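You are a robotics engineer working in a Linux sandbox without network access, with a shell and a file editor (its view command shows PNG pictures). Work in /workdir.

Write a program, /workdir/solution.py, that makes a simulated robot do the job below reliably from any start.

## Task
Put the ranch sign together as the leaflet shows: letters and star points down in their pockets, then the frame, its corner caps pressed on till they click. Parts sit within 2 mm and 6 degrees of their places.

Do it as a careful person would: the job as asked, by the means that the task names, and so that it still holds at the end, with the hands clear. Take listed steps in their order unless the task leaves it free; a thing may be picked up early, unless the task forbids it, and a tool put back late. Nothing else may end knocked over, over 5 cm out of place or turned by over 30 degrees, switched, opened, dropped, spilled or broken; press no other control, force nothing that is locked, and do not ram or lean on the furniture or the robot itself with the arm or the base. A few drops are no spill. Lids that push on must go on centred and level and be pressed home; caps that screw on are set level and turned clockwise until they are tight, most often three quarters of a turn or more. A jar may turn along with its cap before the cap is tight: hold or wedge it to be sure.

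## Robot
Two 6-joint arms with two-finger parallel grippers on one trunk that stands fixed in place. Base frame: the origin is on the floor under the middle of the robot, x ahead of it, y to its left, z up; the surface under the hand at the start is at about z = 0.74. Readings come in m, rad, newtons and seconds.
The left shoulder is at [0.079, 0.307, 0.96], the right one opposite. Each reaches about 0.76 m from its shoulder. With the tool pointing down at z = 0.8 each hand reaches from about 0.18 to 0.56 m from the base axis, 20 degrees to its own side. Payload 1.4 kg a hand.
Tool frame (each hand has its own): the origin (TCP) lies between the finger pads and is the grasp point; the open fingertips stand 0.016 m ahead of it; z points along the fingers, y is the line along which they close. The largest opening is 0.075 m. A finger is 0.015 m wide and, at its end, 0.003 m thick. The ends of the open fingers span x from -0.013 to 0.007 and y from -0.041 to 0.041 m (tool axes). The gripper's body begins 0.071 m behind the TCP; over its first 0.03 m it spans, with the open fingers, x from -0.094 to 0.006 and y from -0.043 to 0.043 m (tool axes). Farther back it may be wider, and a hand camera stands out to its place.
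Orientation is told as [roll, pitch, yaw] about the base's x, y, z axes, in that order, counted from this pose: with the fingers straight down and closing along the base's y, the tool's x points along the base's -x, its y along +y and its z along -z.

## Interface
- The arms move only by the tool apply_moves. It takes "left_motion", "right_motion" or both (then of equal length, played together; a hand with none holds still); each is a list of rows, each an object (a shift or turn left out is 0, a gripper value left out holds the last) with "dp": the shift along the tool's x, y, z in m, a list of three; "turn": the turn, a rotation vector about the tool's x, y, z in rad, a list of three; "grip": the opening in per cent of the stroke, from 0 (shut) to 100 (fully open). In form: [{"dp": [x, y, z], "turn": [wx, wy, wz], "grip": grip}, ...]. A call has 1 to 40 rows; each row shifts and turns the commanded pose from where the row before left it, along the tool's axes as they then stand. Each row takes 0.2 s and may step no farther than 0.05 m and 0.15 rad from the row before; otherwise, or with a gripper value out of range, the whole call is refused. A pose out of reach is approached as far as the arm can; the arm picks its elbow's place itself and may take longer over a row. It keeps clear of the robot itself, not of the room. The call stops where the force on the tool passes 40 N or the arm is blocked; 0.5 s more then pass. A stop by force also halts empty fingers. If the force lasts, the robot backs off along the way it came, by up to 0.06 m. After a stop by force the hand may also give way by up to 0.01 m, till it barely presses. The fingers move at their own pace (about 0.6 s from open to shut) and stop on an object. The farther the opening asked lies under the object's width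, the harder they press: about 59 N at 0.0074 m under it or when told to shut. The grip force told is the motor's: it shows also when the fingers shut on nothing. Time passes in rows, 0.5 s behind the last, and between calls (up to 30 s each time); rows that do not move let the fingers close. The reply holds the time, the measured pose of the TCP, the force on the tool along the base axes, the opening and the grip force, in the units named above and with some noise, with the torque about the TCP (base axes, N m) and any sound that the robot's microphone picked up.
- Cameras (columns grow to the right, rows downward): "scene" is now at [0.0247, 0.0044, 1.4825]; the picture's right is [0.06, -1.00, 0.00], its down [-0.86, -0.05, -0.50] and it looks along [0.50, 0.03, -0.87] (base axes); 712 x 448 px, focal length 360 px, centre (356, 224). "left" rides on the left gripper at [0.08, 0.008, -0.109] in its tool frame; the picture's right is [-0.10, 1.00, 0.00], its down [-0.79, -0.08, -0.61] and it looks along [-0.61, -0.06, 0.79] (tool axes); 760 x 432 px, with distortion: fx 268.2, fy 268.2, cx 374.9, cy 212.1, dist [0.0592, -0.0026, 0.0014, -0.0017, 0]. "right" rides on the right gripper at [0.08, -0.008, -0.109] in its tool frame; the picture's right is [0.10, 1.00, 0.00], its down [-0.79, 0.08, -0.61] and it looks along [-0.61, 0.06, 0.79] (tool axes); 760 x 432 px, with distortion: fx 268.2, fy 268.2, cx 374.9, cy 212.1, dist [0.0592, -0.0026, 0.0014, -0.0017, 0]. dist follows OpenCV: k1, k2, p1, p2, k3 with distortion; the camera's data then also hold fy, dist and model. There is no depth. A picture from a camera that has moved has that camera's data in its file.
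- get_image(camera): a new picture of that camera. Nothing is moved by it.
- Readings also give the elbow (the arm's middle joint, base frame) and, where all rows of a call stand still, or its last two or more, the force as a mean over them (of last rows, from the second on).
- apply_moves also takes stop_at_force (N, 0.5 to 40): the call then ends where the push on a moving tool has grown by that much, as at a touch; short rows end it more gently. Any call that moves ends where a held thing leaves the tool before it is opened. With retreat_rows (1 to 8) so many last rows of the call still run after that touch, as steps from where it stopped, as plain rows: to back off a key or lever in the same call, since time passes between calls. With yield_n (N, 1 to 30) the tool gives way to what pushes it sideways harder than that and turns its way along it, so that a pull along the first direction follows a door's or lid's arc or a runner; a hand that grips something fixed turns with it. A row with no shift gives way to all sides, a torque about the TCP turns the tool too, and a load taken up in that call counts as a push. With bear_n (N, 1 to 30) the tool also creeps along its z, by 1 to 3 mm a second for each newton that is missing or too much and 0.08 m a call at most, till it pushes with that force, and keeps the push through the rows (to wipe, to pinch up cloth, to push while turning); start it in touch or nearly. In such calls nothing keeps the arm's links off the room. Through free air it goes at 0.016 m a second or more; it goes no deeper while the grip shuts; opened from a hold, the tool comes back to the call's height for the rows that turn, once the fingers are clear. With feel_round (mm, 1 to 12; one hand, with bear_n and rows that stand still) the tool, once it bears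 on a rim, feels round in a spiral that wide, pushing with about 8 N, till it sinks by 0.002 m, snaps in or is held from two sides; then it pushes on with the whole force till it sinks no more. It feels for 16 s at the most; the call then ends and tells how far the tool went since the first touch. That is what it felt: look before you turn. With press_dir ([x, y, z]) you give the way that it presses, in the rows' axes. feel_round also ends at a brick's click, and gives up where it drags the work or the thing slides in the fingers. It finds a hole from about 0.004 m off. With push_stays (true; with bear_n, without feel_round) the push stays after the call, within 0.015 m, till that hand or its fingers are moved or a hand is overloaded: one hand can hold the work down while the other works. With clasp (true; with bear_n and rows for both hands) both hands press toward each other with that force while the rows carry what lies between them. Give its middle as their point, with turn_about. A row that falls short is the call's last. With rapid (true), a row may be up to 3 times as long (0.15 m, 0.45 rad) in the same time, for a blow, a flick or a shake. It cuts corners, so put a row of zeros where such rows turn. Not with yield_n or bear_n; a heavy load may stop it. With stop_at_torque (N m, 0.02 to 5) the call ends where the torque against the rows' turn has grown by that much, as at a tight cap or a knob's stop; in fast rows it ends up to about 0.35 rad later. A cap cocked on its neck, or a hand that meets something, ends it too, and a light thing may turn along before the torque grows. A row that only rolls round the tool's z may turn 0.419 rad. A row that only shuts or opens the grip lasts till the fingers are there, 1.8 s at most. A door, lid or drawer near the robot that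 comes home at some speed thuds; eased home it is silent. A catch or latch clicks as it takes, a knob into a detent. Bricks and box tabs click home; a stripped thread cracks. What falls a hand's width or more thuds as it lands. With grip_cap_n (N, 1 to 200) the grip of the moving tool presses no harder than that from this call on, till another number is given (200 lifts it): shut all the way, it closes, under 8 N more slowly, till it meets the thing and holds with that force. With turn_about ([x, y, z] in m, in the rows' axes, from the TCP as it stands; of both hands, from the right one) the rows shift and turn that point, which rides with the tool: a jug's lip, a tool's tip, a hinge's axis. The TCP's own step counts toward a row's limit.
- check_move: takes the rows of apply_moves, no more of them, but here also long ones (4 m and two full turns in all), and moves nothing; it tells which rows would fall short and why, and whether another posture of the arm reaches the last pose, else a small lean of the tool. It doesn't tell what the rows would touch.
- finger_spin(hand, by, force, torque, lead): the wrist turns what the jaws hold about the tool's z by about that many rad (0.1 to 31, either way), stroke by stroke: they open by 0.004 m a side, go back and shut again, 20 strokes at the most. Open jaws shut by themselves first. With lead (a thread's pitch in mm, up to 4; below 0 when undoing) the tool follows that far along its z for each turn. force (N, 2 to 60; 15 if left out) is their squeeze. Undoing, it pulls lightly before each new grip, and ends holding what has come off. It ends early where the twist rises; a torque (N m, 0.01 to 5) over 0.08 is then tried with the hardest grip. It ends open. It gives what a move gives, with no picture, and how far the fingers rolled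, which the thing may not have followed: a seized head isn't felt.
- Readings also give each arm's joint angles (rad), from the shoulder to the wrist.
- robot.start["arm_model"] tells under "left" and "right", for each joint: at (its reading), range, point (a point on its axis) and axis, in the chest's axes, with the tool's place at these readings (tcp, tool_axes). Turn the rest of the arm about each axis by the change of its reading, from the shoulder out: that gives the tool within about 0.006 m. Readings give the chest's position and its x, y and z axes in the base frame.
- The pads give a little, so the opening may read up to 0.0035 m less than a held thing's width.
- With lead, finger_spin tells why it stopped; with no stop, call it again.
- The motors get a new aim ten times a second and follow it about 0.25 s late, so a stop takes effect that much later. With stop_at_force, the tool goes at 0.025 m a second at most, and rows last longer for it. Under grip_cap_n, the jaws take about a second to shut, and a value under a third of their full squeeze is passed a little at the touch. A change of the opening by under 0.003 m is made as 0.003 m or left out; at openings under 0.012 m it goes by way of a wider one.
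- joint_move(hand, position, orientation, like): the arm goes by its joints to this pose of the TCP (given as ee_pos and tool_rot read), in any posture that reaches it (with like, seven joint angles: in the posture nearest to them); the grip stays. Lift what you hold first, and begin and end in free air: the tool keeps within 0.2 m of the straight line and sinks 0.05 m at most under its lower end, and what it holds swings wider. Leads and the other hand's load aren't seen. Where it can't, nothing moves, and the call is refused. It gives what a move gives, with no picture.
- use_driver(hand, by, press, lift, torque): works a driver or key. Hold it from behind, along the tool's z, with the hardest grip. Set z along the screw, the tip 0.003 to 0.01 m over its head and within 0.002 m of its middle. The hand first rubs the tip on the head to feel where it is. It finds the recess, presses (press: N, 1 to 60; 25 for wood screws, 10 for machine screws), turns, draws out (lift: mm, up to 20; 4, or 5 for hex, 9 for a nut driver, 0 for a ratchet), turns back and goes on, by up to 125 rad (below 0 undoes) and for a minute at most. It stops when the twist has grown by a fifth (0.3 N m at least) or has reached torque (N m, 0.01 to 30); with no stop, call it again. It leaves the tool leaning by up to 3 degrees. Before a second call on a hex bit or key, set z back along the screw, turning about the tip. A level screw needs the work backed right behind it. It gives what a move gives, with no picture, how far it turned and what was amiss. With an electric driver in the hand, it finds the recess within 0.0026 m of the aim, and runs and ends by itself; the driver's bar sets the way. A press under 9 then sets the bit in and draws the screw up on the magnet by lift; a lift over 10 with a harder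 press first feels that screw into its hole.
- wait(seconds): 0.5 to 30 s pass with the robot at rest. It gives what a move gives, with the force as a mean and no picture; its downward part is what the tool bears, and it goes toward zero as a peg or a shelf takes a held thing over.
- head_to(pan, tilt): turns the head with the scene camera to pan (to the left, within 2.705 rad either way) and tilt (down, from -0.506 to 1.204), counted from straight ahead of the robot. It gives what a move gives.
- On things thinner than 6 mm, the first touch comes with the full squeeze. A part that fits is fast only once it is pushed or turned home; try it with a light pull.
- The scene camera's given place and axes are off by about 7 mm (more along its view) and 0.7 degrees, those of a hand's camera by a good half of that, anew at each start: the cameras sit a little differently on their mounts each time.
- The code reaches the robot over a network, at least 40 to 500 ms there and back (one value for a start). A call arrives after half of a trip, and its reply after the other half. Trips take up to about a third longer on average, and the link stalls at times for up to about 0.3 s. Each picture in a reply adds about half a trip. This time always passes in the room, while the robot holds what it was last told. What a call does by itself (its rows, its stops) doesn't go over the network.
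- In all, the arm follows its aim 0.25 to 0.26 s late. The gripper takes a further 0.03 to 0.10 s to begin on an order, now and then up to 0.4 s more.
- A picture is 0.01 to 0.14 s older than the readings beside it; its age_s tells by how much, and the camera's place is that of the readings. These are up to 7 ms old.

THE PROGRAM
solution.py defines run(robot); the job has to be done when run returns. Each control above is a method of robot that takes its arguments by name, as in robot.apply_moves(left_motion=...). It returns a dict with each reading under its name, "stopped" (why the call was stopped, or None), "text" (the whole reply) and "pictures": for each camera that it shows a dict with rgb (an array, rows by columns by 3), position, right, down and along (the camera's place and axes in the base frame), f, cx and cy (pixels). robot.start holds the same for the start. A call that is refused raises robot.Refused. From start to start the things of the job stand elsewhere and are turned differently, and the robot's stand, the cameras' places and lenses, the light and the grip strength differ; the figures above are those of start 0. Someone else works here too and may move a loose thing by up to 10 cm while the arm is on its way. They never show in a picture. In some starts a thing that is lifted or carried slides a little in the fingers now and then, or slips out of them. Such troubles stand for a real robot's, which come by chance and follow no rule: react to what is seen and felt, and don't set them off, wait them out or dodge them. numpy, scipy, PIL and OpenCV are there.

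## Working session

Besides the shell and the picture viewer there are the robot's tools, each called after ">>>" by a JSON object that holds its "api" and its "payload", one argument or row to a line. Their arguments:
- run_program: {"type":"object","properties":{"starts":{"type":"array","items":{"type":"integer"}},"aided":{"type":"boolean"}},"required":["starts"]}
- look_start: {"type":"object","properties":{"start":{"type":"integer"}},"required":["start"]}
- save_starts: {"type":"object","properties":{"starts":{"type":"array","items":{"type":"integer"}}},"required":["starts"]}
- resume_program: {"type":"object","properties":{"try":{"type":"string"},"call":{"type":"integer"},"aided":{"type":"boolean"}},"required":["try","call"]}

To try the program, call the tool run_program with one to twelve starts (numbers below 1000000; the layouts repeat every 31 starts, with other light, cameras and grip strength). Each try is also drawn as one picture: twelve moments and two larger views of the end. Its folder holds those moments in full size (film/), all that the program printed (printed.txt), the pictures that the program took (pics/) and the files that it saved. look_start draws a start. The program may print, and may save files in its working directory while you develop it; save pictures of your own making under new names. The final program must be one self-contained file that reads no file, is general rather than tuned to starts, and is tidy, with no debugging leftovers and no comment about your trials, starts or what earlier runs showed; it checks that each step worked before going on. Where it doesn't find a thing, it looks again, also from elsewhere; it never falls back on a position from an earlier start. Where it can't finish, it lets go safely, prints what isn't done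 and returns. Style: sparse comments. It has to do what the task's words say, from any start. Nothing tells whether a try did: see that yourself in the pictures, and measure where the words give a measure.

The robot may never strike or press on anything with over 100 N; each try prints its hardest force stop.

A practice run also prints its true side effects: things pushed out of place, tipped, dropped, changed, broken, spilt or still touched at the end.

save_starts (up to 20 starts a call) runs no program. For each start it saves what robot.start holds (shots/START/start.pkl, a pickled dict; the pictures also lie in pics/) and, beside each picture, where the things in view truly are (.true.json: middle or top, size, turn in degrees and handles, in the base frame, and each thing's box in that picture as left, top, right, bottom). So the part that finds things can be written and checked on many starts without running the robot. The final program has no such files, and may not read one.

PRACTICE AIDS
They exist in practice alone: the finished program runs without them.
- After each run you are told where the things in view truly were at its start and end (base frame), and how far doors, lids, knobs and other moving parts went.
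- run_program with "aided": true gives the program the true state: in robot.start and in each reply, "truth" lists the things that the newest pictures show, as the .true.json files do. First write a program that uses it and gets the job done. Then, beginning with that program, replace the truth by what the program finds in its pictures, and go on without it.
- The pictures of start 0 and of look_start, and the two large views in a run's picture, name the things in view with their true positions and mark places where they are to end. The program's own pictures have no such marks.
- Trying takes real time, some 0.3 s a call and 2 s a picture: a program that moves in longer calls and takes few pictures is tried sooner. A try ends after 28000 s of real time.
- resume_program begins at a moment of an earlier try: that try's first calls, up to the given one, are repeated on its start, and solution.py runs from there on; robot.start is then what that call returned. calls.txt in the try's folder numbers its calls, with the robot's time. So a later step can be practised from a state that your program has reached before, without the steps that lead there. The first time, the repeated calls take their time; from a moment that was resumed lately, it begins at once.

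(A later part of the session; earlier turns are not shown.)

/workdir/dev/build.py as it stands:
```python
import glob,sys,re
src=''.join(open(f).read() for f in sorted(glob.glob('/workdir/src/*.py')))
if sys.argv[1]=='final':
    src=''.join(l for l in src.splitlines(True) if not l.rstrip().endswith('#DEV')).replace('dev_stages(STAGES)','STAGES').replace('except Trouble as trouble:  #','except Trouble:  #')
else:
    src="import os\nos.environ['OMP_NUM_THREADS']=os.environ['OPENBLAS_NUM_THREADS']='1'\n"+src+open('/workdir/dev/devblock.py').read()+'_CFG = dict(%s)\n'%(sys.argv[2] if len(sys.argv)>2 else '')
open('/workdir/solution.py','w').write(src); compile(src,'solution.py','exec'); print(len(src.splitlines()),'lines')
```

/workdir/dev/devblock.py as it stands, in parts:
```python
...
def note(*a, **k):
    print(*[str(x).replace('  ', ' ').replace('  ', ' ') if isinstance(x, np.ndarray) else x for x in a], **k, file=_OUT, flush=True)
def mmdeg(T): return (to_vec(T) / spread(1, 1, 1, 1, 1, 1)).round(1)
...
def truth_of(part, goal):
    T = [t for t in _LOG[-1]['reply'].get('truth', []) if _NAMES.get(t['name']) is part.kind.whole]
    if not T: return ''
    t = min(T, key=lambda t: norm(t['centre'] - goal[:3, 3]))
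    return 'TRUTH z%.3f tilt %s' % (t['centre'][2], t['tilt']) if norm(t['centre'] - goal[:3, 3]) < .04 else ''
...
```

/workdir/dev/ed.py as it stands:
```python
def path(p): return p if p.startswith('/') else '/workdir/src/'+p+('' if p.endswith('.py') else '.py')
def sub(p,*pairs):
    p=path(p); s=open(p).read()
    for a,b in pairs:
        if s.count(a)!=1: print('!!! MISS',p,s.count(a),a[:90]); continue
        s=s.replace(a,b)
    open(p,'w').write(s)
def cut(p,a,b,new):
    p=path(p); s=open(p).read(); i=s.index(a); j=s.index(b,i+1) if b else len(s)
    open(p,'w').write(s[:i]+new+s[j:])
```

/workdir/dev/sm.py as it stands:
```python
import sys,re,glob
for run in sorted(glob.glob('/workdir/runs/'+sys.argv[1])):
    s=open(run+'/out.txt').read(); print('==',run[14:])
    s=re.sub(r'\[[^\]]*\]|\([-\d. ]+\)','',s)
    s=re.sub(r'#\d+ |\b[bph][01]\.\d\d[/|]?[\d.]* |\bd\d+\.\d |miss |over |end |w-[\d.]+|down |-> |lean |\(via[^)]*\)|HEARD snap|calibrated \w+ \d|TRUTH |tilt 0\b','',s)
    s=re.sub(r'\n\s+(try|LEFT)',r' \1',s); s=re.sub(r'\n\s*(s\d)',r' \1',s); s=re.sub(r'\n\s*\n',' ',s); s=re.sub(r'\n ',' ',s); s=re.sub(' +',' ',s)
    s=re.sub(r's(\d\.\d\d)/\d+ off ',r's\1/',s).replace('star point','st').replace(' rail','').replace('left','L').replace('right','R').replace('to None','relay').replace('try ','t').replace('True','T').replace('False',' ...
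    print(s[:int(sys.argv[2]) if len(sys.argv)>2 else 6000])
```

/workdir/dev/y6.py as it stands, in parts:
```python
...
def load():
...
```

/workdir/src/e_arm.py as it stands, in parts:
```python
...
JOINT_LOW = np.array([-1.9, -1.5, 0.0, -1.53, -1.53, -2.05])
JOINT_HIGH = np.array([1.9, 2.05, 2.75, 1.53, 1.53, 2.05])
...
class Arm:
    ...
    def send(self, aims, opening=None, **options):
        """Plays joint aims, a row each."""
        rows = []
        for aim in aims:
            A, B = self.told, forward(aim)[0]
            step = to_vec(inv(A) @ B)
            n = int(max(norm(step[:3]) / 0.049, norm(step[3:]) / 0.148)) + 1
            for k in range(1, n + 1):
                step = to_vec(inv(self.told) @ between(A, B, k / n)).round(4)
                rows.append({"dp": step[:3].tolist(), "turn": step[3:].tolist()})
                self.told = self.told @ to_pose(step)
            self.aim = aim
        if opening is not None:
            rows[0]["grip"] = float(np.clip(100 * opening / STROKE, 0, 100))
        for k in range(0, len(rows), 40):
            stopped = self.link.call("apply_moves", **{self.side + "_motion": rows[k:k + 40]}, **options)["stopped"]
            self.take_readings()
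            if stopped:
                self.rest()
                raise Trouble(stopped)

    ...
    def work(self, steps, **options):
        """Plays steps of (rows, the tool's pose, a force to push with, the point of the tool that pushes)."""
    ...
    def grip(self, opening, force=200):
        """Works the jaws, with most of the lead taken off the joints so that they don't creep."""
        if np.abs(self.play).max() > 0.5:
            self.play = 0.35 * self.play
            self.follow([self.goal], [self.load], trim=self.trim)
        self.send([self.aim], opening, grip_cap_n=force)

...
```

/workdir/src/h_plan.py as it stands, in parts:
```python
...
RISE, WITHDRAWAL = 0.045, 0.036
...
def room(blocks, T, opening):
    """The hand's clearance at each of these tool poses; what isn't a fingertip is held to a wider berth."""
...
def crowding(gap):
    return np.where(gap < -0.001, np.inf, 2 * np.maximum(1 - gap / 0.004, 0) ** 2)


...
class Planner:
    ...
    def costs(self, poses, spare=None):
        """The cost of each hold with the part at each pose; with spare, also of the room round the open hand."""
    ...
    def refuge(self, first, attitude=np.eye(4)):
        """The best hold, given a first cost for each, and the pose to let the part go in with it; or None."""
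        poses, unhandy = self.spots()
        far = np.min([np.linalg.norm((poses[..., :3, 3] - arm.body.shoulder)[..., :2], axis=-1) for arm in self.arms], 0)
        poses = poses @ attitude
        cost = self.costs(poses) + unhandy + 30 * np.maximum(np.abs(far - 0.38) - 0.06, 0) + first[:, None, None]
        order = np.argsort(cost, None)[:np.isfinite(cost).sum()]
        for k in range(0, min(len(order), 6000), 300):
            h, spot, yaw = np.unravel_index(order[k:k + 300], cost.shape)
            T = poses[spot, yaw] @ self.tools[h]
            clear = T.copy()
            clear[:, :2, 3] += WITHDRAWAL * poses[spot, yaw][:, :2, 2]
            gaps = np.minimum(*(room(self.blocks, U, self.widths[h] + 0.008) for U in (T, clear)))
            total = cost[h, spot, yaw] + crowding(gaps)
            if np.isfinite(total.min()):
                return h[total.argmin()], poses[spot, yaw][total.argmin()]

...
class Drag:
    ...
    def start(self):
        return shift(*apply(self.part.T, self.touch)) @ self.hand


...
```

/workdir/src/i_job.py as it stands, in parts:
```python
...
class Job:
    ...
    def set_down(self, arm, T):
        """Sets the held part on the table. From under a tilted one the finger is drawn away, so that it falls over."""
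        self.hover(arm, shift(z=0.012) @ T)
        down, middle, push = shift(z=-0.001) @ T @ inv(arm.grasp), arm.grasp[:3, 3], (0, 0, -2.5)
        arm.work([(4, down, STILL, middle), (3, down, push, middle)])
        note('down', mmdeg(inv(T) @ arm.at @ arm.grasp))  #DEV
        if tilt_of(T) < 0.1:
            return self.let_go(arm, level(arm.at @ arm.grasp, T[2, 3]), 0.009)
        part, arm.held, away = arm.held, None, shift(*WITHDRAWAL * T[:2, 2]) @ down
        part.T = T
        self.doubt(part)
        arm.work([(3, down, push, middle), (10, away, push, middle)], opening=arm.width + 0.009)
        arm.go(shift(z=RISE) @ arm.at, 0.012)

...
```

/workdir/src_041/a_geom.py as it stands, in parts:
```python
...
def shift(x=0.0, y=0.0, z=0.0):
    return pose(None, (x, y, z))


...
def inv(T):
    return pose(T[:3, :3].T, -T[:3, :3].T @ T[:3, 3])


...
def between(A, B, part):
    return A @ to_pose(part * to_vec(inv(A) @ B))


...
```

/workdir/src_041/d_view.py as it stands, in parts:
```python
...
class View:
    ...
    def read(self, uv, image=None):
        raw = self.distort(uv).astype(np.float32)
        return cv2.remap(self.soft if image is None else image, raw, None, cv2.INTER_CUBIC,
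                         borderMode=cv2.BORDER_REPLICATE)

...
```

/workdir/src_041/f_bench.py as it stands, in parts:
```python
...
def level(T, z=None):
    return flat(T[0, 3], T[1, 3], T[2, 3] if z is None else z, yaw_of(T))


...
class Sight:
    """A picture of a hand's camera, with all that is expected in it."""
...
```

```bash
cd /workdir; cat dev/devblock.py; ls runs | tail -12; cd dev; python sm.py '043_*' 1800
```

```text
# ================================================================ DEV ONLY
import os, sys, pickle, time, traceback
np.set_printoptions(suppress=True, precision=3, linewidth=200)
_OUT, _LOG, _SIGHTS, _STATE = None, [], [], {}
def note(*a, **k):
    print(*[str(x).replace('  ', ' ').replace('  ', ' ') if isinstance(x, np.ndarray) else x for x in a], **k, file=_OUT, flush=True)
def mmdeg(T): return (to_vec(T) / spread(1, 1, 1, 1, 1, 1)).round(1)
def mishap():
    e = sys.exc_info()[1]
    return (str(e)[:110],) if isinstance(e, Trouble) else (traceback.format_exc(),)
_RESTS = []
def keep_rest(a, n): _RESTS.append((a.side, n, a.goal.copy(), a.play.copy(), a.load.copy(), np.array([np.zeros(6) + t for t in a.trim]), a.body.q.copy(), bool(a.held), len(_LOG)))
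def dev_stages(S): return [S[k] for k in _CFG.get('stages', range(5))]
def keep_sight(s):
    b, a = s.bench, s.arm
    _SIGHTS.append(dict(n=len(_LOG), side=a.side, z=a.body.z.copy(), P=a.body.P.copy(), q=a.body.q.copy(), spot=a.body.spot, width=a.width,
                        grasp=a.grasp, taken=a.taken, held=b.parts.index(a.held) if a.held in b.parts else None, board=b.board,
                        parts=[((KINDS + TUMBLED).index(p.kind), p.T, p.place) for p in b.parts], by=sys._getframe(2).f_code.co_name))
    note('#%d' % len(_LOG), end=' ')
_NAMES = {'wooden %s letter' % k.name.lower(): k for k in LETTER_KINDS}
_NAMES.update({'star point': STAR, 'short frame rail': SHORT, 'long frame rail': LONG, 'corner cap': CAP})
def truth_of(part, goal):
    T = [t for t in _LOG[-1]['reply'].get('truth', []) if _NAMES.get(t['name']) is part.kind.whole]
    if not T: return ''
    t = min(T, key=lambda t: norm(t['centre'] - goal[:3, 3]))
    return 'TRUTH z%.3f tilt %s' % (t['centre'][2], t['tilt']) if norm(t['centre'] - goal[:3, 3]) < .04 else ''
class Logged:
    def __init__(s, robot): s.robot, s.start, s.Refused = robot, robot.start, robot.Refused
    def __getattr__(s, name):
        def f(**k):
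            r = getattr(s.robot, name)(**k); c = dict(r)
            if c.get('pictures'): c['pictures'] = {n: {a: b for a, b in p.items() if a != 'rgb'} for n, p in c['pictures'].items()}
            _LOG.append(dict(name=name, args=k, reply=c))
            if r.get('stopped'): note('STOP', r['stopped'][:150])
            if r.get('heard'): note('HEARD', r['heard'], end=' ')
            return r
        return f
_run = run
def run(robot):
    global _OUT
    _OUT, t0 = open('out.txt', 'w'), time.time()
    _modes()
    try: _run(Logged(robot))
    except Exception: traceback.print_exc(file=_OUT); print('CRASH')
    finally:
        note('\nreal', round(time.time() - t0), 'cpu', round(time.process_time()), 'clock', max(l['reply'].get('clock', 0) for l in _LOG))
        pickle.dump(dict(log=_LOG, sights=_SIGHTS, rests=_RESTS), open('log.pkl', 'wb'))
def _modes():
    if _CFG.get('until'):
        advance = Job.advance
        def limited(job, kinds):
            if job.link.now['clock'] > _CFG['until']: raise KeyError('time is up')
            advance(job, kinds)
        Job.advance = limited
    if _CFG.get('far') or _CFG.get('only'):
        ignored, loose, look = [], Bench.loose, Job.look
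        def far_look(job):
            first = job.bench is None
            look(job)
            if first and _CFG.get('only'):
                for p in job.bench.parts:
                    if min(norm(p.T[:2, 3] - xy) for xy in _CFG['only']) > .03: ignored.append(Part(p.kind, p.T))
                    else: p.doubted = True
            elif first:
                ignored.extend(Part(p.kind, p.T) for p in job.bench.parts if p.score < .68 or
                               min(norm((p.T[:3, 3] - a.body.shoulder)[:2]) for a in job.arms) < .63 or Planner(job.bench, job.arms, p, job.sour).best())
        Job.look = far_look
        Bench.loose = lambda b, kinds=KINDS: [p for p in loose(b, kinds) if kinds is KINDS or not any(alike(p, q) for q in ignored)]
        Bench.lacking = lambda b, kinds: [p.kind for p in b.loose(kinds)]
    if _CFG.get('drop'):
        fit_in, left = Job.fit_in, list(_CFG['drop'])
        def dropping(job, move):
            arm, part = move.arm, move.part
            todo = [d for d in left if d[0] == part.kind.name[:3]]
            if not todo: return fit_in(job, move)
            left.remove(todo[0])
            _, how, height = todo[0]
            if how == 'place':
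                T = shift(z=height) @ move.end @ to_pose([0.004, 0.01, 0, 0.2, 0.3, 0.2])
            else:
                planner = Planner(job.bench, job.arms, part, job.sour)
                A = shift(z=height) @ pose(rx(how * DEG) if part.kind in RAILS else ry(how * DEG))
                T = planner.refuge(np.where([hold == (arm, move.grasp) for hold in planner.holds], 0, np.inf), A)
                if not T: note('NO DROP SPOT'); return fit_in(job, move)
                T = T[1]
            job.hover(arm, T)
            arm.grip(0.06)
            arm.go(shift(*(0.03 * T[:3, 2] + (0, 0, 0.02))) @ arm.at)
            arm.held = None
            raise Trouble('DROPPED ON PURPOSE')
        Job.fit_in = dropping
    if _CFG.get('roll'):
        rolls, fake = [_CFG['roll']], {k: tumbled_rails(k, half, top)[1] for k, half, top in ((SHORT, 114, True), (LONG, 160, False))}
        advance0, thought = Job.advance, Job.lies_as_thought
        def advance(job, kinds):
            parts = job.bench.loose(kinds)
            if rolls[0] and all(p.kind in RAILS and not p.doubted for p in parts):
                rolls[0] -= 1
                for part in parts:
                    kind, T = part.kind, part.T
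                    part.kind, part.T = fake[kind], T @ pose(rz(-np.pi / 2)); TUMBLED.append(part.kind)
                    GRASPS[part.kind] = GRASPS[[k for k in TUMBLED if k.whole is kind][1]]
                    move = Planner(job.bench, job.arms, part, job.sour).best()
                    if move:
                        job.carry(move); note('ROLLED'); part.kind = [k for k in TUMBLED if k.whole is kind][1]; TUMBLED.pop(); return
                    part.kind, part.T = kind, T; TUMBLED.pop()
            job.setbacks.clear(); advance0(job, kinds)
        Job.advance = advance
        Job.lies_as_thought = lambda job, move: move.part.kind in fake.values() or thought(job, move)
042_start233
042_start234
042_start235
042_start236
042_start237
043_start234
043_start236
043_start255
043_start265
043_start267
043_start298
044_start236
== 043_start234
look 18 2 T 
4 DRAG st R 66 on off 
look 18 2 T 
39 EXAMINE st r is 3 
44 DRAG st R 56 on off 
look 18 2 T 
69 EXAMINE st r is 3 
74 DRAG st R 40 on off 
look 18 2 T 
100 EXAMINE st r is 3 
105 DRAG st R 30 on off 
look 18 2 T 
130 EXAMINE st r is 3 
135 DRAG st R 30 on off 
look 18 2 T 
158 EXAMINE st r is 3 
163 st R 0 relay r OTHER LIE
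171 st R 20 relay r look 18 2 T 
212 EXAMINE st 
r is 0 
229 st L 20 to 2 t0 HOME s0.80/181 rise -0.1 LEFT T s0.62/115 rise 0.2 inspected st 1 1 real 360 cpu 48 clock 266.2

== 043_start236
look 18 4 T 
5 DRAG st R 66 on off 
look 18 4 T 
44 EXAMINE st r is 6 
50 DRAG st R 52 on off 
look 18 4 T 
77 EXAMINE st r is 6 
82 DRAG st R 40 on off 
look 18 4 T 
110 EXAMINE st r is 6 
116 DRAG st R 40 on off 
look 18 4 T 
142 EXAMINE st r is 6 
148 st R 28 relay r OTHER LIE
155 st R 35 relay r (resync )
look 18 4 T 
197 EXAMINE st r is 6 
202 st R 0 relay r OTHER LIE
209 st R 0 relay r look 18 4 T 
254 EXAMINE st 
r 0.65 1 is 3 
Traceback (most recent call last): File "solution.py", line 2286, in run try: _run(Logged(robot)) ~~~~^^^^^^^^^^^^^^^ File "solution.py", line 2241, in run Job(robot).run() ~~~~~~~~~~~~~~^^ File "solution.py", line 2231, in run done = all(self.complete(kinds) for kinds in dev_stages(STAGES)) File "solution.py", line 2231, in <genexpr> done = all(self.complete(kinds) for kinds in dev_stages(STAGES)) ~~~~~~~~~~~~~^^^^^^^ File "solution.py", line 2214, in complete self.advance(kinds) ~~~~~~~~~~~~^^^^^^^ File "solution.py", line 2295, in limited if job.link.now > _CFG: raise KeyError('time is up') ^^^^^^^^^^^^^^^^^^^^^^^^^^^^
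KeyError: 'time is up' real 352 cpu 53 clock 273.8

== 043_start255
look 18 2 T 
4 DRAG st R 66 on off 
look 18 2 T 
37 EXAMINE st r is 0 
42 st R 46 relay 67 st L -15 to 1 t0 SLID HOME s0.52/75 rise 6.7 s0.23/36 rise 2.9 inspected st 0 1 s0.21/40 rise 6.8 inspected st 0 1
LOOSE st LEFT F 
120 EXAMINE st r is 0 
123 st L -15 to 1 t0 SLID HOME s0.71/137 rise 0.7 LEFT T s0.83/158 rise -0.1 inspected st 1 1 real 211 cpu 17 clock 165.5

== 043_start265
look 18 2 T 
5 DRAG st R 66 on off look 18 2 T 
47 EXAMINE st r is 3 
54 DRAG st R 56 on off 
look 18 2 T 
83 EXAMINE st r is 6 
89 DRAG st R 60 on off 
look 18 2 T 
118 EXAMINE st r 0.55 0 is 6 
125 DRAG st R 60 on off look 18 2 T 
155 EXAMINE st r 0.51 1 is 6 
161 st R 35 relay r 0.50 2 look 18 2 T 
205 EXAMINE st r 0.62 1 is 6 
210 st R 28 relay r 0.49 1 OTHER LIE
218 st R 20 relay r 0.48 0 look 18 2 T 
Traceback (most recent call last): File "solution.py", line 2286, in run try: _run(Logged(robot)) ~~~~^^^^^^^^^^^^^^^ File "solution.py", line 2241, in run Job(robot).run() ~~~~~~~~~~~~~~^^ File "solution.py", line 2231, in run done = all(self.complete(kinds) for kinds in dev_stages(STAGES)) File "solution.py", line 2231, in <genexpr> done = all(self.complete(kinds) for kinds in dev_stages(STAGES)) ~~~~~~~~~~~~~^^^^^^^ File "solution.py", line 2214, in complete self.advance(kinds) ~~~~~~~~~~~~^^^^^^^ File "solution.py", line 2295, in limited if job.link.now > _CFG: raise KeyError('time is up') ^^^^^^^^^^^^^^^^^^^^^^^^^^^^
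KeyError: 'time is up' real 332 cpu 47 clock 260.9

== 043_start267
look 18 3 T 
4 DRAG st R 66 on off 
look 18 2 T 
39 EXAMINE st r is 8 
45 DRAG st R 56 on off 
look 18 2 T 
69 EXAMINE st r is 8 
74 DRAG st R 40 on off 
look 18 3 T 
100 EXAMINE st r is 6 
105 DRAG st R 40 on off 
look 18 3 T 
130 EXAMINE st r is 6 
135 st R 35 relay r OTHER LIE
142 st R 35 relay r look 18 3 T 
179 EXAMINE st r is 0 
183 st R 28 to 3 t0 (resync ) HOME s0.86/203 rise 0.1 LEFT T s0.62/137 rise -0.1 inspected st 1 1 real 285 cpu 39 clock 225.2

== 043_start298
look 18 2 T 
4 DRAG st R 66 on off 
look 18 2 T 
39 EXAMINE st r is 0 
44 DRAG st R 63 on off 
look 18 2 T 
67 EXAMINE st r is 0 
72 DRAG st R 47 on off 
look 18 2 T 
97 EXAMINE st r is 0 
102 DRAG st R 40 on off 
look 18 2 T 
127 EXAMINE st r is 0 
132 DRAG st R 30 on off 
look 18 2 T 
158 EXAMINE st r is 0 
162 st R 28 to 3 t0 HOME s0.75/177 rise 0.2 LEFT T s0.66/144 rise 0.1 inspected st 1 1 real 258 cpu 31 clock 201.1
```

```bash
cd /workdir/dev; rm -rf /tmp/src_keep; cp -r ../src /tmp/src_keep; cat > e15a.py <<'E'
from ed import *
sub('i_job',("""        arm.work([(3, down, push, middle), (10, away, push, middle)], opening=arm.width + 0.009)
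""","""        def tell(tag):
            Sight(self.bench, arm); note(tag, 'w%.1f' % (arm.width * 1e3), ((arm.at - down)[:3, 3] @ level(T)[:3, :3] * 1e3).round(1), mmdeg(inv(down) @ arm.at)[3:], truth_of(part, T))
        tell('down')
        arm.grip(0, 3); tell('soft')
        arm.work([(2, down, push, middle)], opening=arm.width + 0.0035); tell('ajar')
        arm.work([(2, down, push, middle)], opening=arm.width + 0.005); tell('open')
        for s in (0.5, 1):
            arm.work([(5, between(down, away, s), push, middle)]); tell('away')
"""),("""        down, middle, push = shift""","""        note('hover', truth_of(arm.held, T))
        down, middle, push = shift"""))
E
PYTHONPATH=. python e15a.py; python build.py dev "stages=[1],only=[(0.6,-0.217)],until=330"; cp /tmp/src_keep/*.py ../src/; grep -n "" ../runs/043_start236/calls.txt | sed -n 58,68p
```

```text
2361 lines
58:58 128.0 s get_image
59:59 130.4 s apply_moves
60:60 130.8 s get_image
61:61 134.8 s apply_moves
62:62 135.1 s get_image
63:63 137.3 s apply_moves
64:64 140.7 s apply_moves
65:65 142.0 s head_to
66:66 142.3 s get_image
67:67 147.5 s apply_moves
68:68 147.8 s get_image
```

>>> {"api": "resume_program", "payload": {
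  "try": "043_start236",
  "call": 63,
  "aided": true
}}

```text
start 236: the program ran to its end; ended at 338 s after 103 calls; force stops 0; side effects: none; picture: runs/045_start236/film.png
truly, at the start (base frame, m): wooden r letter middle [0.59, -0.415, 0.749], turned 103.0 degrees; wooden a letter middle [0.32, 0.049, 0.749], turned -20.0 degrees; wooden n letter middle [0.702, -0.354, 0.749], turned -173.0 degrees; wooden c letter middle [0.36, -0.239, 0.749], turned 168.0 degrees; wooden h letter middle [0.363, -0.323, 0.749], turned 145.0 degrees; star point middle [0.367, -0.422, 0.751], turned 29.0 degrees; star point middle [0.468, -0.246, 0.751], turned 94.0 degrees; star point middle [0.487, -0.526, 0.751], turned -82.0 degrees; star point middle [0.784, -0.192, 0.751], turned 7.0 degrees; star point middle [0.664, -0.483, 0.751], turned -84.0 degrees; short frame rail middle [0.422, 0.257, 0.748], turned -12.0 degrees; long frame rail middle [0.527, 0.361, 0.748], turned 0.0 degrees; short frame rail middle [0.6, 0.48, 0.748], turned -175.0 degrees; long frame rail middle [0.451, 0.409, 0.748], turned -1.0 degrees; corner cap middle [0.551, -0.234, 0.748], turned -173.0 degrees; corner cap middle [0.744, -0.286, 0.748], turned 175.0 degrees
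truly, at the end (base frame, m): wooden r letter middle [0.59, -0.415, 0.749], turned 103.0 degrees; wooden a letter middle [0.32, 0.049, 0.749], turned -20.0 degrees; wooden n letter middle [0.702, -0.354, 0.749], turned -173.0 degrees; wooden c letter middle [0.36, -0.239, 0.749], turned 168.0 degrees; wooden h letter middle [0.363, -0.323, 0.749], turned 145.0 degrees; star point middle [0.367, -0.422, 0.751], turned 29.0 degrees; star point middle [0.468, -0.246, 0.751], turned 94.0 degrees; star point middle [0.487, -0.526, 0.751], turned -82.0 degrees; star point middle [0.429, 0.218, 0.748], turned -32.0 degrees; star point middle [0.664, -0.483, 0.751], turned -84.0 degrees; short frame rail middle [0.422, 0.257, 0.748], turned -12.0 degrees; long frame rail middle [0.527, 0.361, 0.748], turned 0.0 degrees; short frame rail middle [0.6, 0.48, 0.748], turned -175.0 degrees; long frame rail middle [0.451, 0.409, 0.748], turned -1.0 degrees; corner cap middle [0.551, -0.234, 0.748], turned -173.0 degrees; corner cap middle [0.744, -0.286, 0.748], turned 175.0 degrees
CRASH
```

```bash
cd /workdir; cut -c1-260 runs/045_start236/out.txt | grep -v '^ *File\|^    ' | head -70
```

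```text
look [0.481 0.009] 18 4 True []
141 EXAMINE star point [ 0.601 -0.217] #6 b0.92/1078 d12.9 #8 b0.83/1097 d4.5 #10 b0.91/987 d2.1 #12 b0.92/1043 d1.8 calibrated right 4
#14 b0.89/505 d2.4 r [(0.82, 6), (0.82, 6), (0.82, 6), (0.5, 3)] is 6 TRUTH z0.748 tilt 90
160 star point right lean 28 to None #16 b0.00/0 r [(0.85, 3), (0.85, 3), (0.85, 3), (0.66, 6)] OTHER LIE
168 star point right lean 35 to None #18 b0.36/84 d0.0 r [(0.83, 3), (0.83, 3), (0.83, 3), (0.67, 6)] #20 b0.38/86 d0.0 p0.90/212 [ 0.4 -1.7 -0.5] over [ 0.5 0.6 -0.2] #23 p0.47/115 [-0.1 0.4 0.2] miss [-2.4 1. -0. ] miss [-0.5 -1.5 -3.5] miss [-0.6 0.9 -1.7] 
#30 b0.00/0 hover TRUTH z0.766 tilt 38
down [-2.3 -1.4 -1.8 -0.3 0.1 -0.1]
#32 down w20.2 [-0.3 -0.9 -2. ] [0. 0.4 0.2] TRUTH z0.754 tilt 38
#35 soft w21.1 [-0.5 -0.8 -1.8] [0.1 0.4 0.2] TRUTH z0.754 tilt 38
#37 ajar w24.8 [-0.3 -0.7 -0.7] [ 0.2 0.2 -0.2] TRUTH z0.748 tilt 90
#39 open w29.5 [ 0.5 -0.4 1. ] [ 0.5 0.1 -1. ] TRUTH z0.748 tilt 90
#41 away w29.5 [-6.4 -1.4 0.7] [ 1.2 1.3 -2.3] TRUTH z0.748 tilt 90
#43 away w29.5 [-19.2 -1.6 0.4] [ 1.2 1. -2.6] TRUTH z0.748 tilt 90
(resync [34.6 -5.4 35.4 -1.1 -1.5 0.7] )
look [0.481 0.009] 18 4 True [('star point', 0.78, True)]
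222 EXAMINE star point [ 0.456 -0.382] #50 b0.90/261 d1.1 r [(0.67, 6), (0.67, 6), (0.47, 3), (0.46, 3)] is 6 TRUTH z0.748 tilt 90
226 star point right lean 0 to None #52 b0.00/0 r [(0.84, 3), (0.84, 3), (0.84, 3), (0.65, 8)] OTHER LIE
233 star point right lean 0 to None #54 b0.00/0 r [(0.84, 3), (0.83, 3), (0.83, 3), (0.61, 8)] #56 b0.00/0 p0.84/132 [-1. -0.3 0.3] over [-0.2 1. -0.6] #59 p0.90/205 [-0.4 0. 0. ] miss [0.9 0.3 0. ] w-0.7 w-1.4 
#64 b0.76/177 d3.6 hover TRUTH z0.760 tilt 29
down [-2.1 2. -0.3 0.1 -0.1 0.1]
#66 down w21.4 [-0.4 1.3 -1.1] [ 0.2 -0. -0. ] TRUTH z0.753 tilt 28
#69 soft w22.3 [-0.2 0.5 -0.8] [ 0.2 -0. 0.2] TRUTH z0.753 tilt 28
#71 ajar w25.6 [ 0.3 0.3 -0. ] [ 0.2 0.3 -0.1] TRUTH z0.752 tilt 54
#73 open w30.2 [ 1.4 -0.4 1.8] [0.6 0.3 0. ] TRUTH z0.748 tilt 90
#75 away w30.2 [-12.5 1.6 2.6] [ 0.7 -0.1 0.4] TRUTH z0.748 tilt 90
#77 away w30.2 [-24.1 1.9 2.8] [ 0.8 -0.5 0.6] TRUTH z0.748 tilt 90
look [0.481 0.009] 18 4 True [('star point', 0.9, True)]
286 EXAMINE star point [0.391 0.242] #83 b0.90/1073 d7.3 #85 b0.90/1144 d1.8 #87 b0.94/966 d2.8 #89 b0.91/1055 d2.0 calibrated left 4
#91 b0.92/1001 d3.3 r [(0.6, 3), (0.58, 3), (0.58, 6), (0.35, 3)] lean 0.61 1 is 3 TRUTH z0.748 tilt 90
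306 DRAG star point left 30 [0.392 0.244] [-11.4 22.483 14.849] #93 b0.87/559 d0.5 p0.58/118 [ 0.8 -0.7 -1.9] #95 p0.39/91 [0. 0. 0.] over [ 1.781 -1.355 9.601] on [-1.642 -0.636 -4.3 ] #97 off [ 29.72 -16.301 -5.737]
#99 look [0.481 0.009] 18 4 True [('star point', 0.9, True)]
Traceback (most recent call last):
KeyError: 'time is up'

real 260 cpu 36 clock 337.6
```

```bash
cd /workdir/dev; cat > e15b.py <<'E'
from ed import *
sub('i_job',("""        arm.work([(3, down, push, middle), (10, away, push, middle)], opening=arm.width + 0.009)
""","""        pull = push + 2.5 * level(T)[:3, :3] @ (-1, 0, 0)
        arm.work([(3, down, push, middle), (12, away, pull, middle)], opening=arm.width + 0.003)
        Sight(self.bench, arm); note('away w%.1f' % (arm.width * 1e3), ((arm.at - down)[:3, 3] @ level(T)[:3, :3] * 1e3).round(1), truth_of(part, T))  #DEV
"""),("""        down, middle, push = shift""","""        note('hover', truth_of(arm.held, T))  #DEV
        down, middle, push = shift"""))
E
PYTHONPATH=. python e15b.py; grep -n "def level" -A6 ../src/a_geom.py; python build.py dev "stages=[1],only=[(0.6,-0.217)],until=215"
```

```text
2356 lines
```

>>> {"api": "resume_program", "payload": {
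  "try": "043_start236",
  "call": 63,
  "aided": true
}}

```text
start 236: the program ran to its end; ended at 218 s after 39 calls; force stops 0; side effects: none; picture: runs/046_start236/film.png
truly, at the start (base frame, m): wooden r letter middle [0.59, -0.415, 0.749], turned 103.0 degrees; wooden a letter middle [0.32, 0.049, 0.749], turned -20.0 degrees; wooden n letter middle [0.702, -0.354, 0.749], turned -173.0 degrees; wooden c letter middle [0.36, -0.239, 0.749], turned 168.0 degrees; wooden h letter middle [0.363, -0.323, 0.749], turned 145.0 degrees; star point middle [0.367, -0.422, 0.751], turned 29.0 degrees; star point middle [0.468, -0.246, 0.751], turned 94.0 degrees; star point middle [0.487, -0.526, 0.751], turned -82.0 degrees; star point middle [0.784, -0.192, 0.751], turned 7.0 degrees; star point middle [0.664, -0.483, 0.751], turned -84.0 degrees; short frame rail middle [0.422, 0.257, 0.748], turned -12.0 degrees; long frame rail middle [0.527, 0.361, 0.748], turned 0.0 degrees; short frame rail middle [0.6, 0.48, 0.748], turned -175.0 degrees; long frame rail middle [0.451, 0.409, 0.748], turned -1.0 degrees; corner cap middle [0.551, -0.234, 0.748], turned -173.0 degrees; corner cap middle [0.744, -0.286, 0.748], turned 175.0 degrees
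truly, at the end (base frame, m): wooden r letter middle [0.59, -0.415, 0.749], turned 103.0 degrees; wooden a letter middle [0.32, 0.049, 0.749], turned -20.0 degrees; wooden n letter middle [0.702, -0.354, 0.749], turned -173.0 degrees; wooden c letter middle [0.36, -0.239, 0.749], turned 168.0 degrees; wooden h letter middle [0.363, -0.323, 0.749], turned 145.0 degrees; star point middle [0.367, -0.422, 0.751], turned 29.0 degrees; star point middle [0.468, -0.246, 0.751], turned 94.0 degrees; star point middle [0.487, -0.526, 0.751], turned -82.0 degrees; star point middle [0.463, -0.38, 0.751], turned 67.0 degrees; star point middle [0.664, -0.483, 0.751], turned -84.0 degrees; short frame rail middle [0.422, 0.257, 0.748], turned -12.0 degrees; long frame rail middle [0.527, 0.361, 0.748], turned 0.0 degrees; short frame rail middle [0.6, 0.48, 0.748], turned -175.0 degrees; long frame rail middle [0.451, 0.409, 0.748], turned -1.0 degrees; corner cap middle [0.551, -0.234, 0.748], turned -173.0 degrees; corner cap middle [0.744, -0.286, 0.748], turned 175.0 degrees
CRASH
```

```bash
cd /workdir; cut -c1-260 runs/046_start236/out.txt | grep -v '^ *File\|^    ' | head -70
```

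```text
look [0.481 0.009] 18 4 True []
141 EXAMINE star point [ 0.601 -0.217] #6 b0.92/1081 d12.9 #8 b0.81/1113 d4.7 #10 b0.91/990 d2.2 #12 b0.91/1034 d1.7 calibrated right 4
#14 b0.88/507 d2.5 r [(0.83, 6), (0.82, 6), (0.82, 6), (0.48, 3)] is 6 TRUTH z0.748 tilt 90
161 star point right lean 28 to None #16 b0.00/0 r [(0.85, 3), (0.85, 3), (0.85, 3), (0.7, 6)] OTHER LIE
168 star point right lean 35 to None #18 b0.41/92 d0.0 r [(0.84, 3), (0.83, 3), (0.83, 3), (0.67, 6)] #20 b0.52/118 d2.6 p0.89/211 [ 3.3 0.8 -0.7] over [-0.7 -0.8 -2.6] #23 p0.55/134 [ 0.1 -0.1 0.3] miss [-1.8 -0.6 -1.6] miss [ 1.7 -0.3 1.1] w-1.0 w-1.6 
#29 b0.00/0 hover TRUTH z0.764 tilt 30
down [-0.8 -1.3 -0.8 -0.3 -0.1 0.4]
#32 away w23.6 [-29.7 -1.6 -1.2] TRUTH z0.751 tilt 0
(resync [36.5 -5.3 35.7 -0.9 -1.4 0.8] )
look [0.481 0.009] 18 4 True [('star point', 0.94, True)]
212 EXAMINE star point [ 0.462 -0.372] #39 b0.89/275 d1.0 r [(0.53, 0), (0.53, 0), (0.38, 6), (0.36, 5)] lean 0.54 1 is 0 TRUTH z0.751 tilt 0
Traceback (most recent call last):
KeyError: 'time is up'

real 95 cpu 19 clock 217.0
```

```bash
cd /workdir/dev; python - <<'E'
import pickle,numpy as np
np.set_printoptions(suppress=True,precision=3,linewidth=200)
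L=pickle.load(open('/workdir/runs/046_start236/log.pkl','rb'))['log']
for k in range(28,37):
    l=L[k]; r=l['reply']
    print(k,l['name'],len(l['args'].get('right_motion',[])), r.get('clock'), np.array(r.get('right_ee_pos',[])), np.array(r.get('right_joint angles',[])))
    if l['name']!='get_image': print('   ',r['text'][:330].replace('\n',' | '))
E
```

```text
28 get_image 0 None [] []
29 apply_moves 8 198.9 [ 0.472 -0.377  0.763] [0.15  1.337 0.    0.958 1.29  2.695 0.71 ]
    clock: 198.9 | left_ee_pos: [0.2808, 0.4919, 1.0828] | left_tool_rot: [0.007, -0.712, 0.719] | left_contact_force: [-0.1, 0.3, 0.9] | left_wrist_torque: [-0.03, 0.03, 0.04] | left_gripper_width: 0.0751 | left_grip_force: 0.0 | left_joint angles: [-0.709, -0.342, 0.0, 1.812, 0.96, 1.583, 0.007] | left_elbow: [0.008, 0.255, 1.2089] | right_ee_pos: 
30 apply_moves 16 203.1 [ 0.49  -0.354  0.763] [0.194 1.55  0.    0.532 1.588 2.69  0.792]
    clock: 203.1 | left_ee_pos: [0.2808, 0.4919, 1.0829] | left_tool_rot: [0.007, -0.712, 0.719] | left_contact_force: [0.6, -0.7, -0.4] | left_wrist_torque: [0.01, 0.02, 0.03] | left_gripper_width: 0.0751 | left_grip_force: 0.0 | left_joint angles: [-0.709, -0.342, 0.0, 1.812, 0.96, 1.583, 0.007] | left_elbow: [0.008, 0.255, 1.2089] | right_ee_pos: 
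31 get_image 0 None [] []
32 apply_moves 6 204.6 [ 0.49  -0.355  0.765] [0.192 1.497 0.    0.625 1.525 2.693 0.78 ]
    clock: 204.6 | left_ee_pos: [0.2808, 0.4919, 1.0829] | left_tool_rot: [0.007, -0.712, 0.719] | left_contact_force: [0.0, 0.0, 0.7] | left_wrist_torque: [0.0, 0.0, 0.01] | left_gripper_width: 0.0751 | left_grip_force: 0.1 | left_joint angles: [-0.709, -0.342, 0.0, 1.812, 0.96, 1.583, 0.007] | left_elbow: [0.008, 0.255, 1.2089] | right_ee_pos: [0.4
33 apply_moves 21 209.7 [ 0.328 -0.4    1.025] [-0.391 -0.405  0.     2.075  0.777  1.499 -0.051]
    clock: 209.7 | left_ee_pos: [0.2808, 0.4919, 1.0829] | left_tool_rot: [0.007, -0.712, 0.719] | left_contact_force: [0.0, -0.2, -0.2] | left_wrist_torque: [0.02, -0.01, 0.01] | left_gripper_width: 0.0751 | left_grip_force: 0.0 | left_joint angles: [-0.709, -0.344, 0.0, 1.812, 0.96, 1.583, 0.007] | left_elbow: [0.008, 0.255, 1.2089] | right_ee_pos:
34 joint_move 0 210.8 [ 0.333 -0.396  1.074] [-0.351 -0.328  0.     1.82   0.977  1.541 -0.042]
    clock: 210.8 | left_ee_pos: [0.2808, 0.4919, 1.0829] | left_tool_rot: [0.007, -0.712, 0.719] | left_contact_force: [0.0, -0.1, -0.3] | left_wrist_torque: [-0.03, 0.01, 0.02] | left_gripper_width: 0.0751 | left_grip_force: 0.0 | left_joint angles: [-0.709, -0.344, 0.0, 1.812, 0.96, 1.583, 0.007] | left_elbow: [0.008, 0.255, 1.2089] | right_ee_pos:
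35 head_to 0 212.2 [ 0.333 -0.396  1.074] [-0.351 -0.328  0.     1.82   0.977  1.539 -0.042]
    clock: 212.2 | left_ee_pos: [0.2808, 0.4919, 1.0829] | left_tool_rot: [0.007, -0.712, 0.719] | left_contact_force: [0.2, -0.2, 0.2] | left_wrist_torque: [-0.01, 0.03, 0.04] | left_gripper_width: 0.0751 | left_grip_force: 0.0 | left_joint angles: [-0.709, -0.344, 0.0, 1.812, 0.96, 1.583, 0.007] | left_elbow: [0.008, 0.255, 1.2089] | right_ee_pos: 
36 get_image 0 None [] []
```

```bash
cd /workdir/dev; python - <<'E'
import pickle,glob,re,collections,numpy as np
L=pickle.load(open('/workdir/runs/046_start236/log.pkl','rb'))['log']
for k in (29,30,32,33):
    r=L[k]['reply']; print(k,[x for x in r if not x.startswith(('left_','right_'))], r['text'][-260:].replace('\n',' | '))
for f in sorted(glob.glob('/workdir/runs/04[0-3]*/out.txt')):
    s=open(f).read(); m=re.findall(r'\(resync[^)]*\)',s)
    if m: print(f[14:26],m)
E
```

```text
29 ['stopped', 'text', 'clock', "right joints allow a turn about the tool's z of", 'chest position', 'chest axes', 'head pan, tilt', 'truth', 'pictures'] 29, 2.695, 0.71] | right_elbow: [0.334, -0.2589, 1.0212] | right joints allow a turn about the tool's z of: [1.222, -2.793] | chest position: [0.0002, -0.0, 0.9599] | chest axes: [[1.0, 0.0, 0.0001], [0.0, 1.0, 0.0], [-0.0001, 0.0, 1.0]] | head pan, tilt: [0.002, 0.951]
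30 ['stopped', 'text', 'clock', "right joints allow a turn about the tool's z of", 'chest position', 'chest axes', 'head pan, tilt', 'truth', 'pictures'] , 1.588, 2.69, 0.792] | right_elbow: [0.339, -0.245, 0.966] | right joints allow a turn about the tool's z of: [1.222, 0.0] | chest position: [0.0001, -0.0, 0.9599] | chest axes: [[1.0, 0.0, 0.0001], [0.0, 1.0, 0.0], [-0.0001, 0.0, 1.0]] | head pan, tilt: [0.002, 0.951]
32 ['stopped', 'text', 'clock', 'right hand out of reach, approached as far as the arm can', "right joints allow a turn about the tool's z of", 'chest position', 'chest axes', 'head pan, tilt', 'truth', 'pictures'] ts end (1 is at the shoulder); short by 0.01 m and 0.017 rad) | right joints allow a turn about the tool's z of: [1.222, -0.349] | chest position: [0.0002, -0.0, 0.9599] | chest axes: [[1.0, 0.0, 0.0], [0.0, 1.0, 0.0], [0.0, 0.0, 1.0]] | head pan, tilt: [0.002, 0.951]
33 ['stopped', 'text', 'clock', "right joints allow a turn about the tool's z of", 'chest position', 'chest axes', 'head pan, tilt', 'truth', 'pictures']  0.777, 1.499, -0.051] | right_elbow: [-0.0168, -0.268, 1.2031] | right joints allow a turn about the tool's z of: [2.269, -2.094] | chest position: [0.0002, -0.0, 0.9599] | chest axes: [[1.0, 0.0, 0.0], [0.0, 1.0, 0.0], [0.0, 0.0, 1.0]] | head pan, tilt: [0.002, 0.951]
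040_start211 ['(resync [32. -6.7 39.1 2.8 -0.2 -2.9] )']
041_start211 ['(resync [-104.2 93. -13.2 10.1 -8.  6.6] )', '(resync [-180. -257.4 -79.7 3.7 0.7 -13.7] )', '(resync [-13. -0.3 -20.7 0.1 -0.5 0.3] )', '(resync [-7.3 -0.6 -4.4 -0.1 -1.6 0.1] )']
042_start230 ['(resync [ 4.7 4.8 5.7 -1.1 0.9 0.1] )']
042_start237 ['(resync [-1.5 -9.4 3.3 0. -0.1 0.2] )', '(resync [ 0.9 12. 0.6 -0.7 0.2 0.1] )', '(resync [ 8.3 -1. 5.1 0.8 0.9 -0.6] )', '(resync [-4.2 -7.5 -3. 0.5 -0.1 -0. ] )', '(resync [ 5.6 0.8 7.6 -0.7 1.5 0.3] )']
043_start236 ['(resync [13.2 -6.9 18.6 -0.3 -0.5 -0.4] )']
043_start267 ['(resync [ 7.3 0.2 -4.1 -0.1 -0. -0.3] )']
```

```bash
cd /workdir/dev; grep -n -B3 "resync" ../runs/041_start211/out.txt | cut -c1-330 | head -30; python - <<'E'
import pickle,glob,re,collections,numpy as np
np.set_printoptions(suppress=True,precision=2,linewidth=200)
for f in sorted(glob.glob('/workdir/runs/04[0-3]*/log.pkl')):
    L=pickle.load(open(f,'rb'))['log']
    for k,l in enumerate(L):
        for key,v in l['reply'].items():
            if 'reach' in key or 'short' in key:
                side=key.split()[0]
                print(f[14:26],k,len(l['args'].get(side+'_motion',[])),str(v)[:210],np.array(l['reply'].get(side+'_joint angles',[])))
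E
```

```text
1-look [0.427 0.156] 16 3 True [('short rail', 0.69, False), ('star point', 0.6, False), ('star point', 0.6, False), ('star point', 0.59, False)]
2-517 short rail left lean 0 to 0 #6 b0.66/575 d10.7 #8 b0.72/577 d3.5 #10 b0.58/334 d2.9 #12 b0.65/389 d2.2 calibrated left 4
3-#14 b0.73/377 d2.8 p0.98/509 [4.2 1.4 0.2] over [-0.5 -1.2 1. ] #17 p0.82/343 [ 0. -0.3 -0. ] miss [-0.8 0.4 1.3] w-0.3 w-0.8 
4:(resync [-104.2 93. -13.2 10.1 -8.  6.6] )
5-
6-TROUBLE it found no way there; nothing moved
7:(resync [-180. -257.4 -79.7 3.7 0.7 -13.7] )
--
48-look [0.427 0.156] 14 2 True [('star point', 0.59, False), ('star point', 0.59, False), ('star point', 0.59, False)]
49-905 cap left lean 35 to 0 #209 b0.00/0 p0.73/37 [8.6 2.8 0. ] over [ 0.5 -0. 0.1] #212 p0.90/53 [-0. 0.2 0. ] miss [ 0.2 0.3 18. ] over [ 0.7 -0.5 15.8] miss [ 1. -2.8 17.6] over [-0. 1.3 18. ] miss [ 0.8 -2.8 14.2] over [ 0.6 -0.1 19.8] miss [ 1.3 -3.2 15.8] 
50-TROUBLE the fingers don't get down round the part
51:(resync [-13. -0.3 -20.7 0.1 -0.5 0.3] )
--
108-#444 b0.66/308 d1.0 search []
109-look [0.427 0.156] 15 3 True [('star point', 0.6, False), ('star point', 0.6, False), ('star point', 0.59, False), ('cap', 0.48, True)]
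110-1388 EXAMINE cap [0.486 0.283] #449 b0.51/457 d1.3 r [(0.31, 2), (0.3, 1), (0.27, 1), (0.23, 0)] lean 0.42 2 #451 b0.46/428 d0.3 r [(0.3, 1), (0.28, 1), (0.25, 1), (0.22, 1)] lean 0.36 9 RULED OUT 
111:(resync [-7.3 -0.6 -4.4 -0.1 -1.6 0.1] )
040_start211 175 14 row 1 (row 1: the arm can't take that pose from this posture; short by 0.0 m and 0.087 rad) [ 0.93  1.03  0.    1.85 -0.93  1.61  1.57]
041_start211 20 22 row 14 (row 14: joint 4 at its end (1 is at the shoulder); short by 0.032 m and 0.052 rad) [0.4  1.11 0.   0.71 1.39 1.51 0.46]
041_start211 21 20 row 2 (row 2: joint 4 at its end (1 is at the shoulder); short by 0.02 m and 0.035 rad) [0.29 1.13 0.   0.57 1.35 1.49 0.33]
041_start211 210 4 row 1 (row 1: the arm would meet the robot's body; short by 0.01 m and 0.017 rad) [ 1.08  0.86  0.    1.42  0.89  0.96 -1.77]
042_start237 298 14 row 11 (row 11: the arm would meet the robot's body; short by 0.003 m and 0.0 rad) [ 1.02  0.92  0.    2.23 -1.06  2.02  1.82]
043_start236 84 6 row 3 (row 3: joint 4 at its end (1 is at the shoulder); short by 0.011 m and 0.017 rad) [0.17 1.4  0.   0.75 1.53 2.7  0.74]
043_start267 83 14 row 13 (row 13: joint 4 at its end (1 is at the shoulder); short by 0.004 m and 0.0 rad) [0.18 1.53 0.   0.56 1.6  2.68 0.79]
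```

```bash
cd /workdir; ls shots | head -3; python - <<'E'
import pickle,glob
s=pickle.load(open(sorted(glob.glob('/workdir/shots/*/start.pkl'))[0],'rb'))
for side in ('left','right'):
    m=s['arm_model'][side]
    print(side,[ (j['range']) for j in (m['joints'] if 'joints' in m else m)] if isinstance(m,(list,)) or 'joints' in m else m)
E
grep -n "def level" -A4 src/*.py
```

```text
0
1
10
left {'at': [-0.36181, 0.11502, 0.0, 1.80153, 1.22836, 1.58755, -0.36128], 'range': [[-2.58309, 3.01942], [-1.53589, 2.05949], [0.0, 0.0], [0.03491, 3.05433], [-1.53589, 1.53589], [0.03491, 3.10669], [-2.05949, 2.05949]], 'point': [[0.06, 0.3, -0.0409], [0.0787, 0.3071, 0.0], [0.0787, 0.3071, 0.0], [0.1071, 0.3178, 0.2623], [0.3417, 0.4066, 0.2356], [0.3784, 0.4205, 0.1615], [0.3411, 0.407, 0.1263]], 'axis': [[0.0, 0.0, -1.0], [-0.354, 0.9353, 0.0], [0.0, 0.0, 0.0], [-0.354, 0.9353, 0.0], [-0.354, 0.9353, 0.0], [0.9353, 0.354, -0.0035], [0.0092, -0.0144, 0.9999]], 'slides': [False, False, False, False, False, False, False], 'tcp': [0.2959, 0.4089, -0.0042], 'tool_axes': [[-1.0, -0.0006, 0.0092], [-0.0005, 0.9999, 0.0144], [-0.0092, 0.0144, -0.9999]]}
right {'at': [0.25726, 0.19932, 0.0, 1.68861, 1.24756, 1.56207, 0.25499], 'range': [[-2.58309, 3.01942], [-1.53589, 2.05949], [0.0, 0.0], [0.03491, 3.05433], [-1.53589, 1.53589], [0.03491, 3.10669], [-2.05949, 2.05949]], 'point': [[0.06, -0.3, -0.0409], [0.0793, -0.2949, 0.0], [0.0793, -0.2949, 0.0], [0.1299, -0.2816, 0.2588], [0.3731, -0.2176, 0.2394], [0.4117, -0.2074, 0.1656], [0.3737, -0.2171, 0.1301]], 'axis': [[0.0, 0.0, 1.0], [-0.2545, 0.9671, 0.0], [0.0, 0.0, 0.0], [-0.2545, 0.9671, 0.0], [-0.2545, 0.9671, 0.0], [-0.9671, -0.2545, -0.0061], [0.0037, 0.01, -0.9999]], 'slides': [False, False, False, False, False, False, False], 'tcp':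 [0.3301, -0.2159, -0.0011], 'tool_axes': [[-1.0, -0.0023, -0.0037], [-0.0023, 0.9999, 0.01], [0.0037, 0.01, -0.9999]]}
src/f_bench.py:48:def level(T, z=None):
src/f_bench.py-49-    return flat(T[0, 3], T[1, 3], T[2, 3] if z is None else z, yaw_of(T))
src/f_bench.py-50-
src/f_bench.py-51-
src/f_bench.py-52-class Bench:
```

```bash
cd /workdir/dev; cat > e15c.py <<'E'
from ed import *
sub('i_job',("""        part, arm.held, away = arm.held, None, shift(*WITHDRAWAL * T[:2, 2]) @ down
""","""        part, arm.held, way = arm.held, None, T[:3, 2] * (1, 1, 0)
"""),("""        pull = push + 2.5 * level(T)[:3, :3] @ (-1, 0, 0)
        arm.work([(3, down, push, middle), (12, away, pull, middle)], opening=arm.width + 0.003)
""","""        steps = [(3, down, push, middle), (12, shift(*WITHDRAWAL * way) @ down, push + 2.8 * way, middle)]
        arm.work(steps, opening=arm.width + 0.003)
"""),('''"""Sets the held part on the table. From under a tilted one the finger is drawn away, so that it falls over."""''',
'''"""Sets the held part on the table. A tilted one is pulled over as the jaws, just ajar, are drawn off it."""'''))
sub('h_plan',("""        poses = poses @ attitude
        cost = self.costs(poses) + unhandy + 30 * np.maximum(np.abs(far - 0.38) - 0.06, 0) + first[:, None, None]
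""","""        poses = poses @ attitude
        clear = poses.copy()
        clear[..., :2, 3] += WITHDRAWAL * poses[..., :2, 2]
        cost = np.maximum(self.costs(poses), self.costs(clear)) + first[:, None, None]
        cost += unhandy + 30 * np.maximum(np.abs(far - 0.38) - 0.06, 0)
"""),("""            T = poses[spot, yaw] @ self.tools[h]
            clear = T.copy()
            clear[:, :2, 3] += WITHDRAWAL * poses[spot, yaw][:, :2, 2]
            gaps = np.minimum(*(room(self.blocks, U, self.widths[h] + 0.008) for U in (T, clear)))
            total = cost[h, spot, yaw] + crowding(gaps)
""","""            gaps = [room(self.blocks, T[spot, yaw] @ self.tools[h], self.widths[h] + 0.008) for T in (poses, clear)]
            total = cost[h, spot, yaw] + crowding(np.minimum(*gaps))
"""))
sub('e_arm',("""        for aim in aims:
            A, B""","""        for aim in np.clip(aims, JOINT_LOW + 0.01, JOINT_HIGH - 0.01):
            A, B"""))
E
PYTHONPATH=. python e15c.py; python build.py dev "stages=[1],far=1,until=300"
```

```text
2356 lines
```

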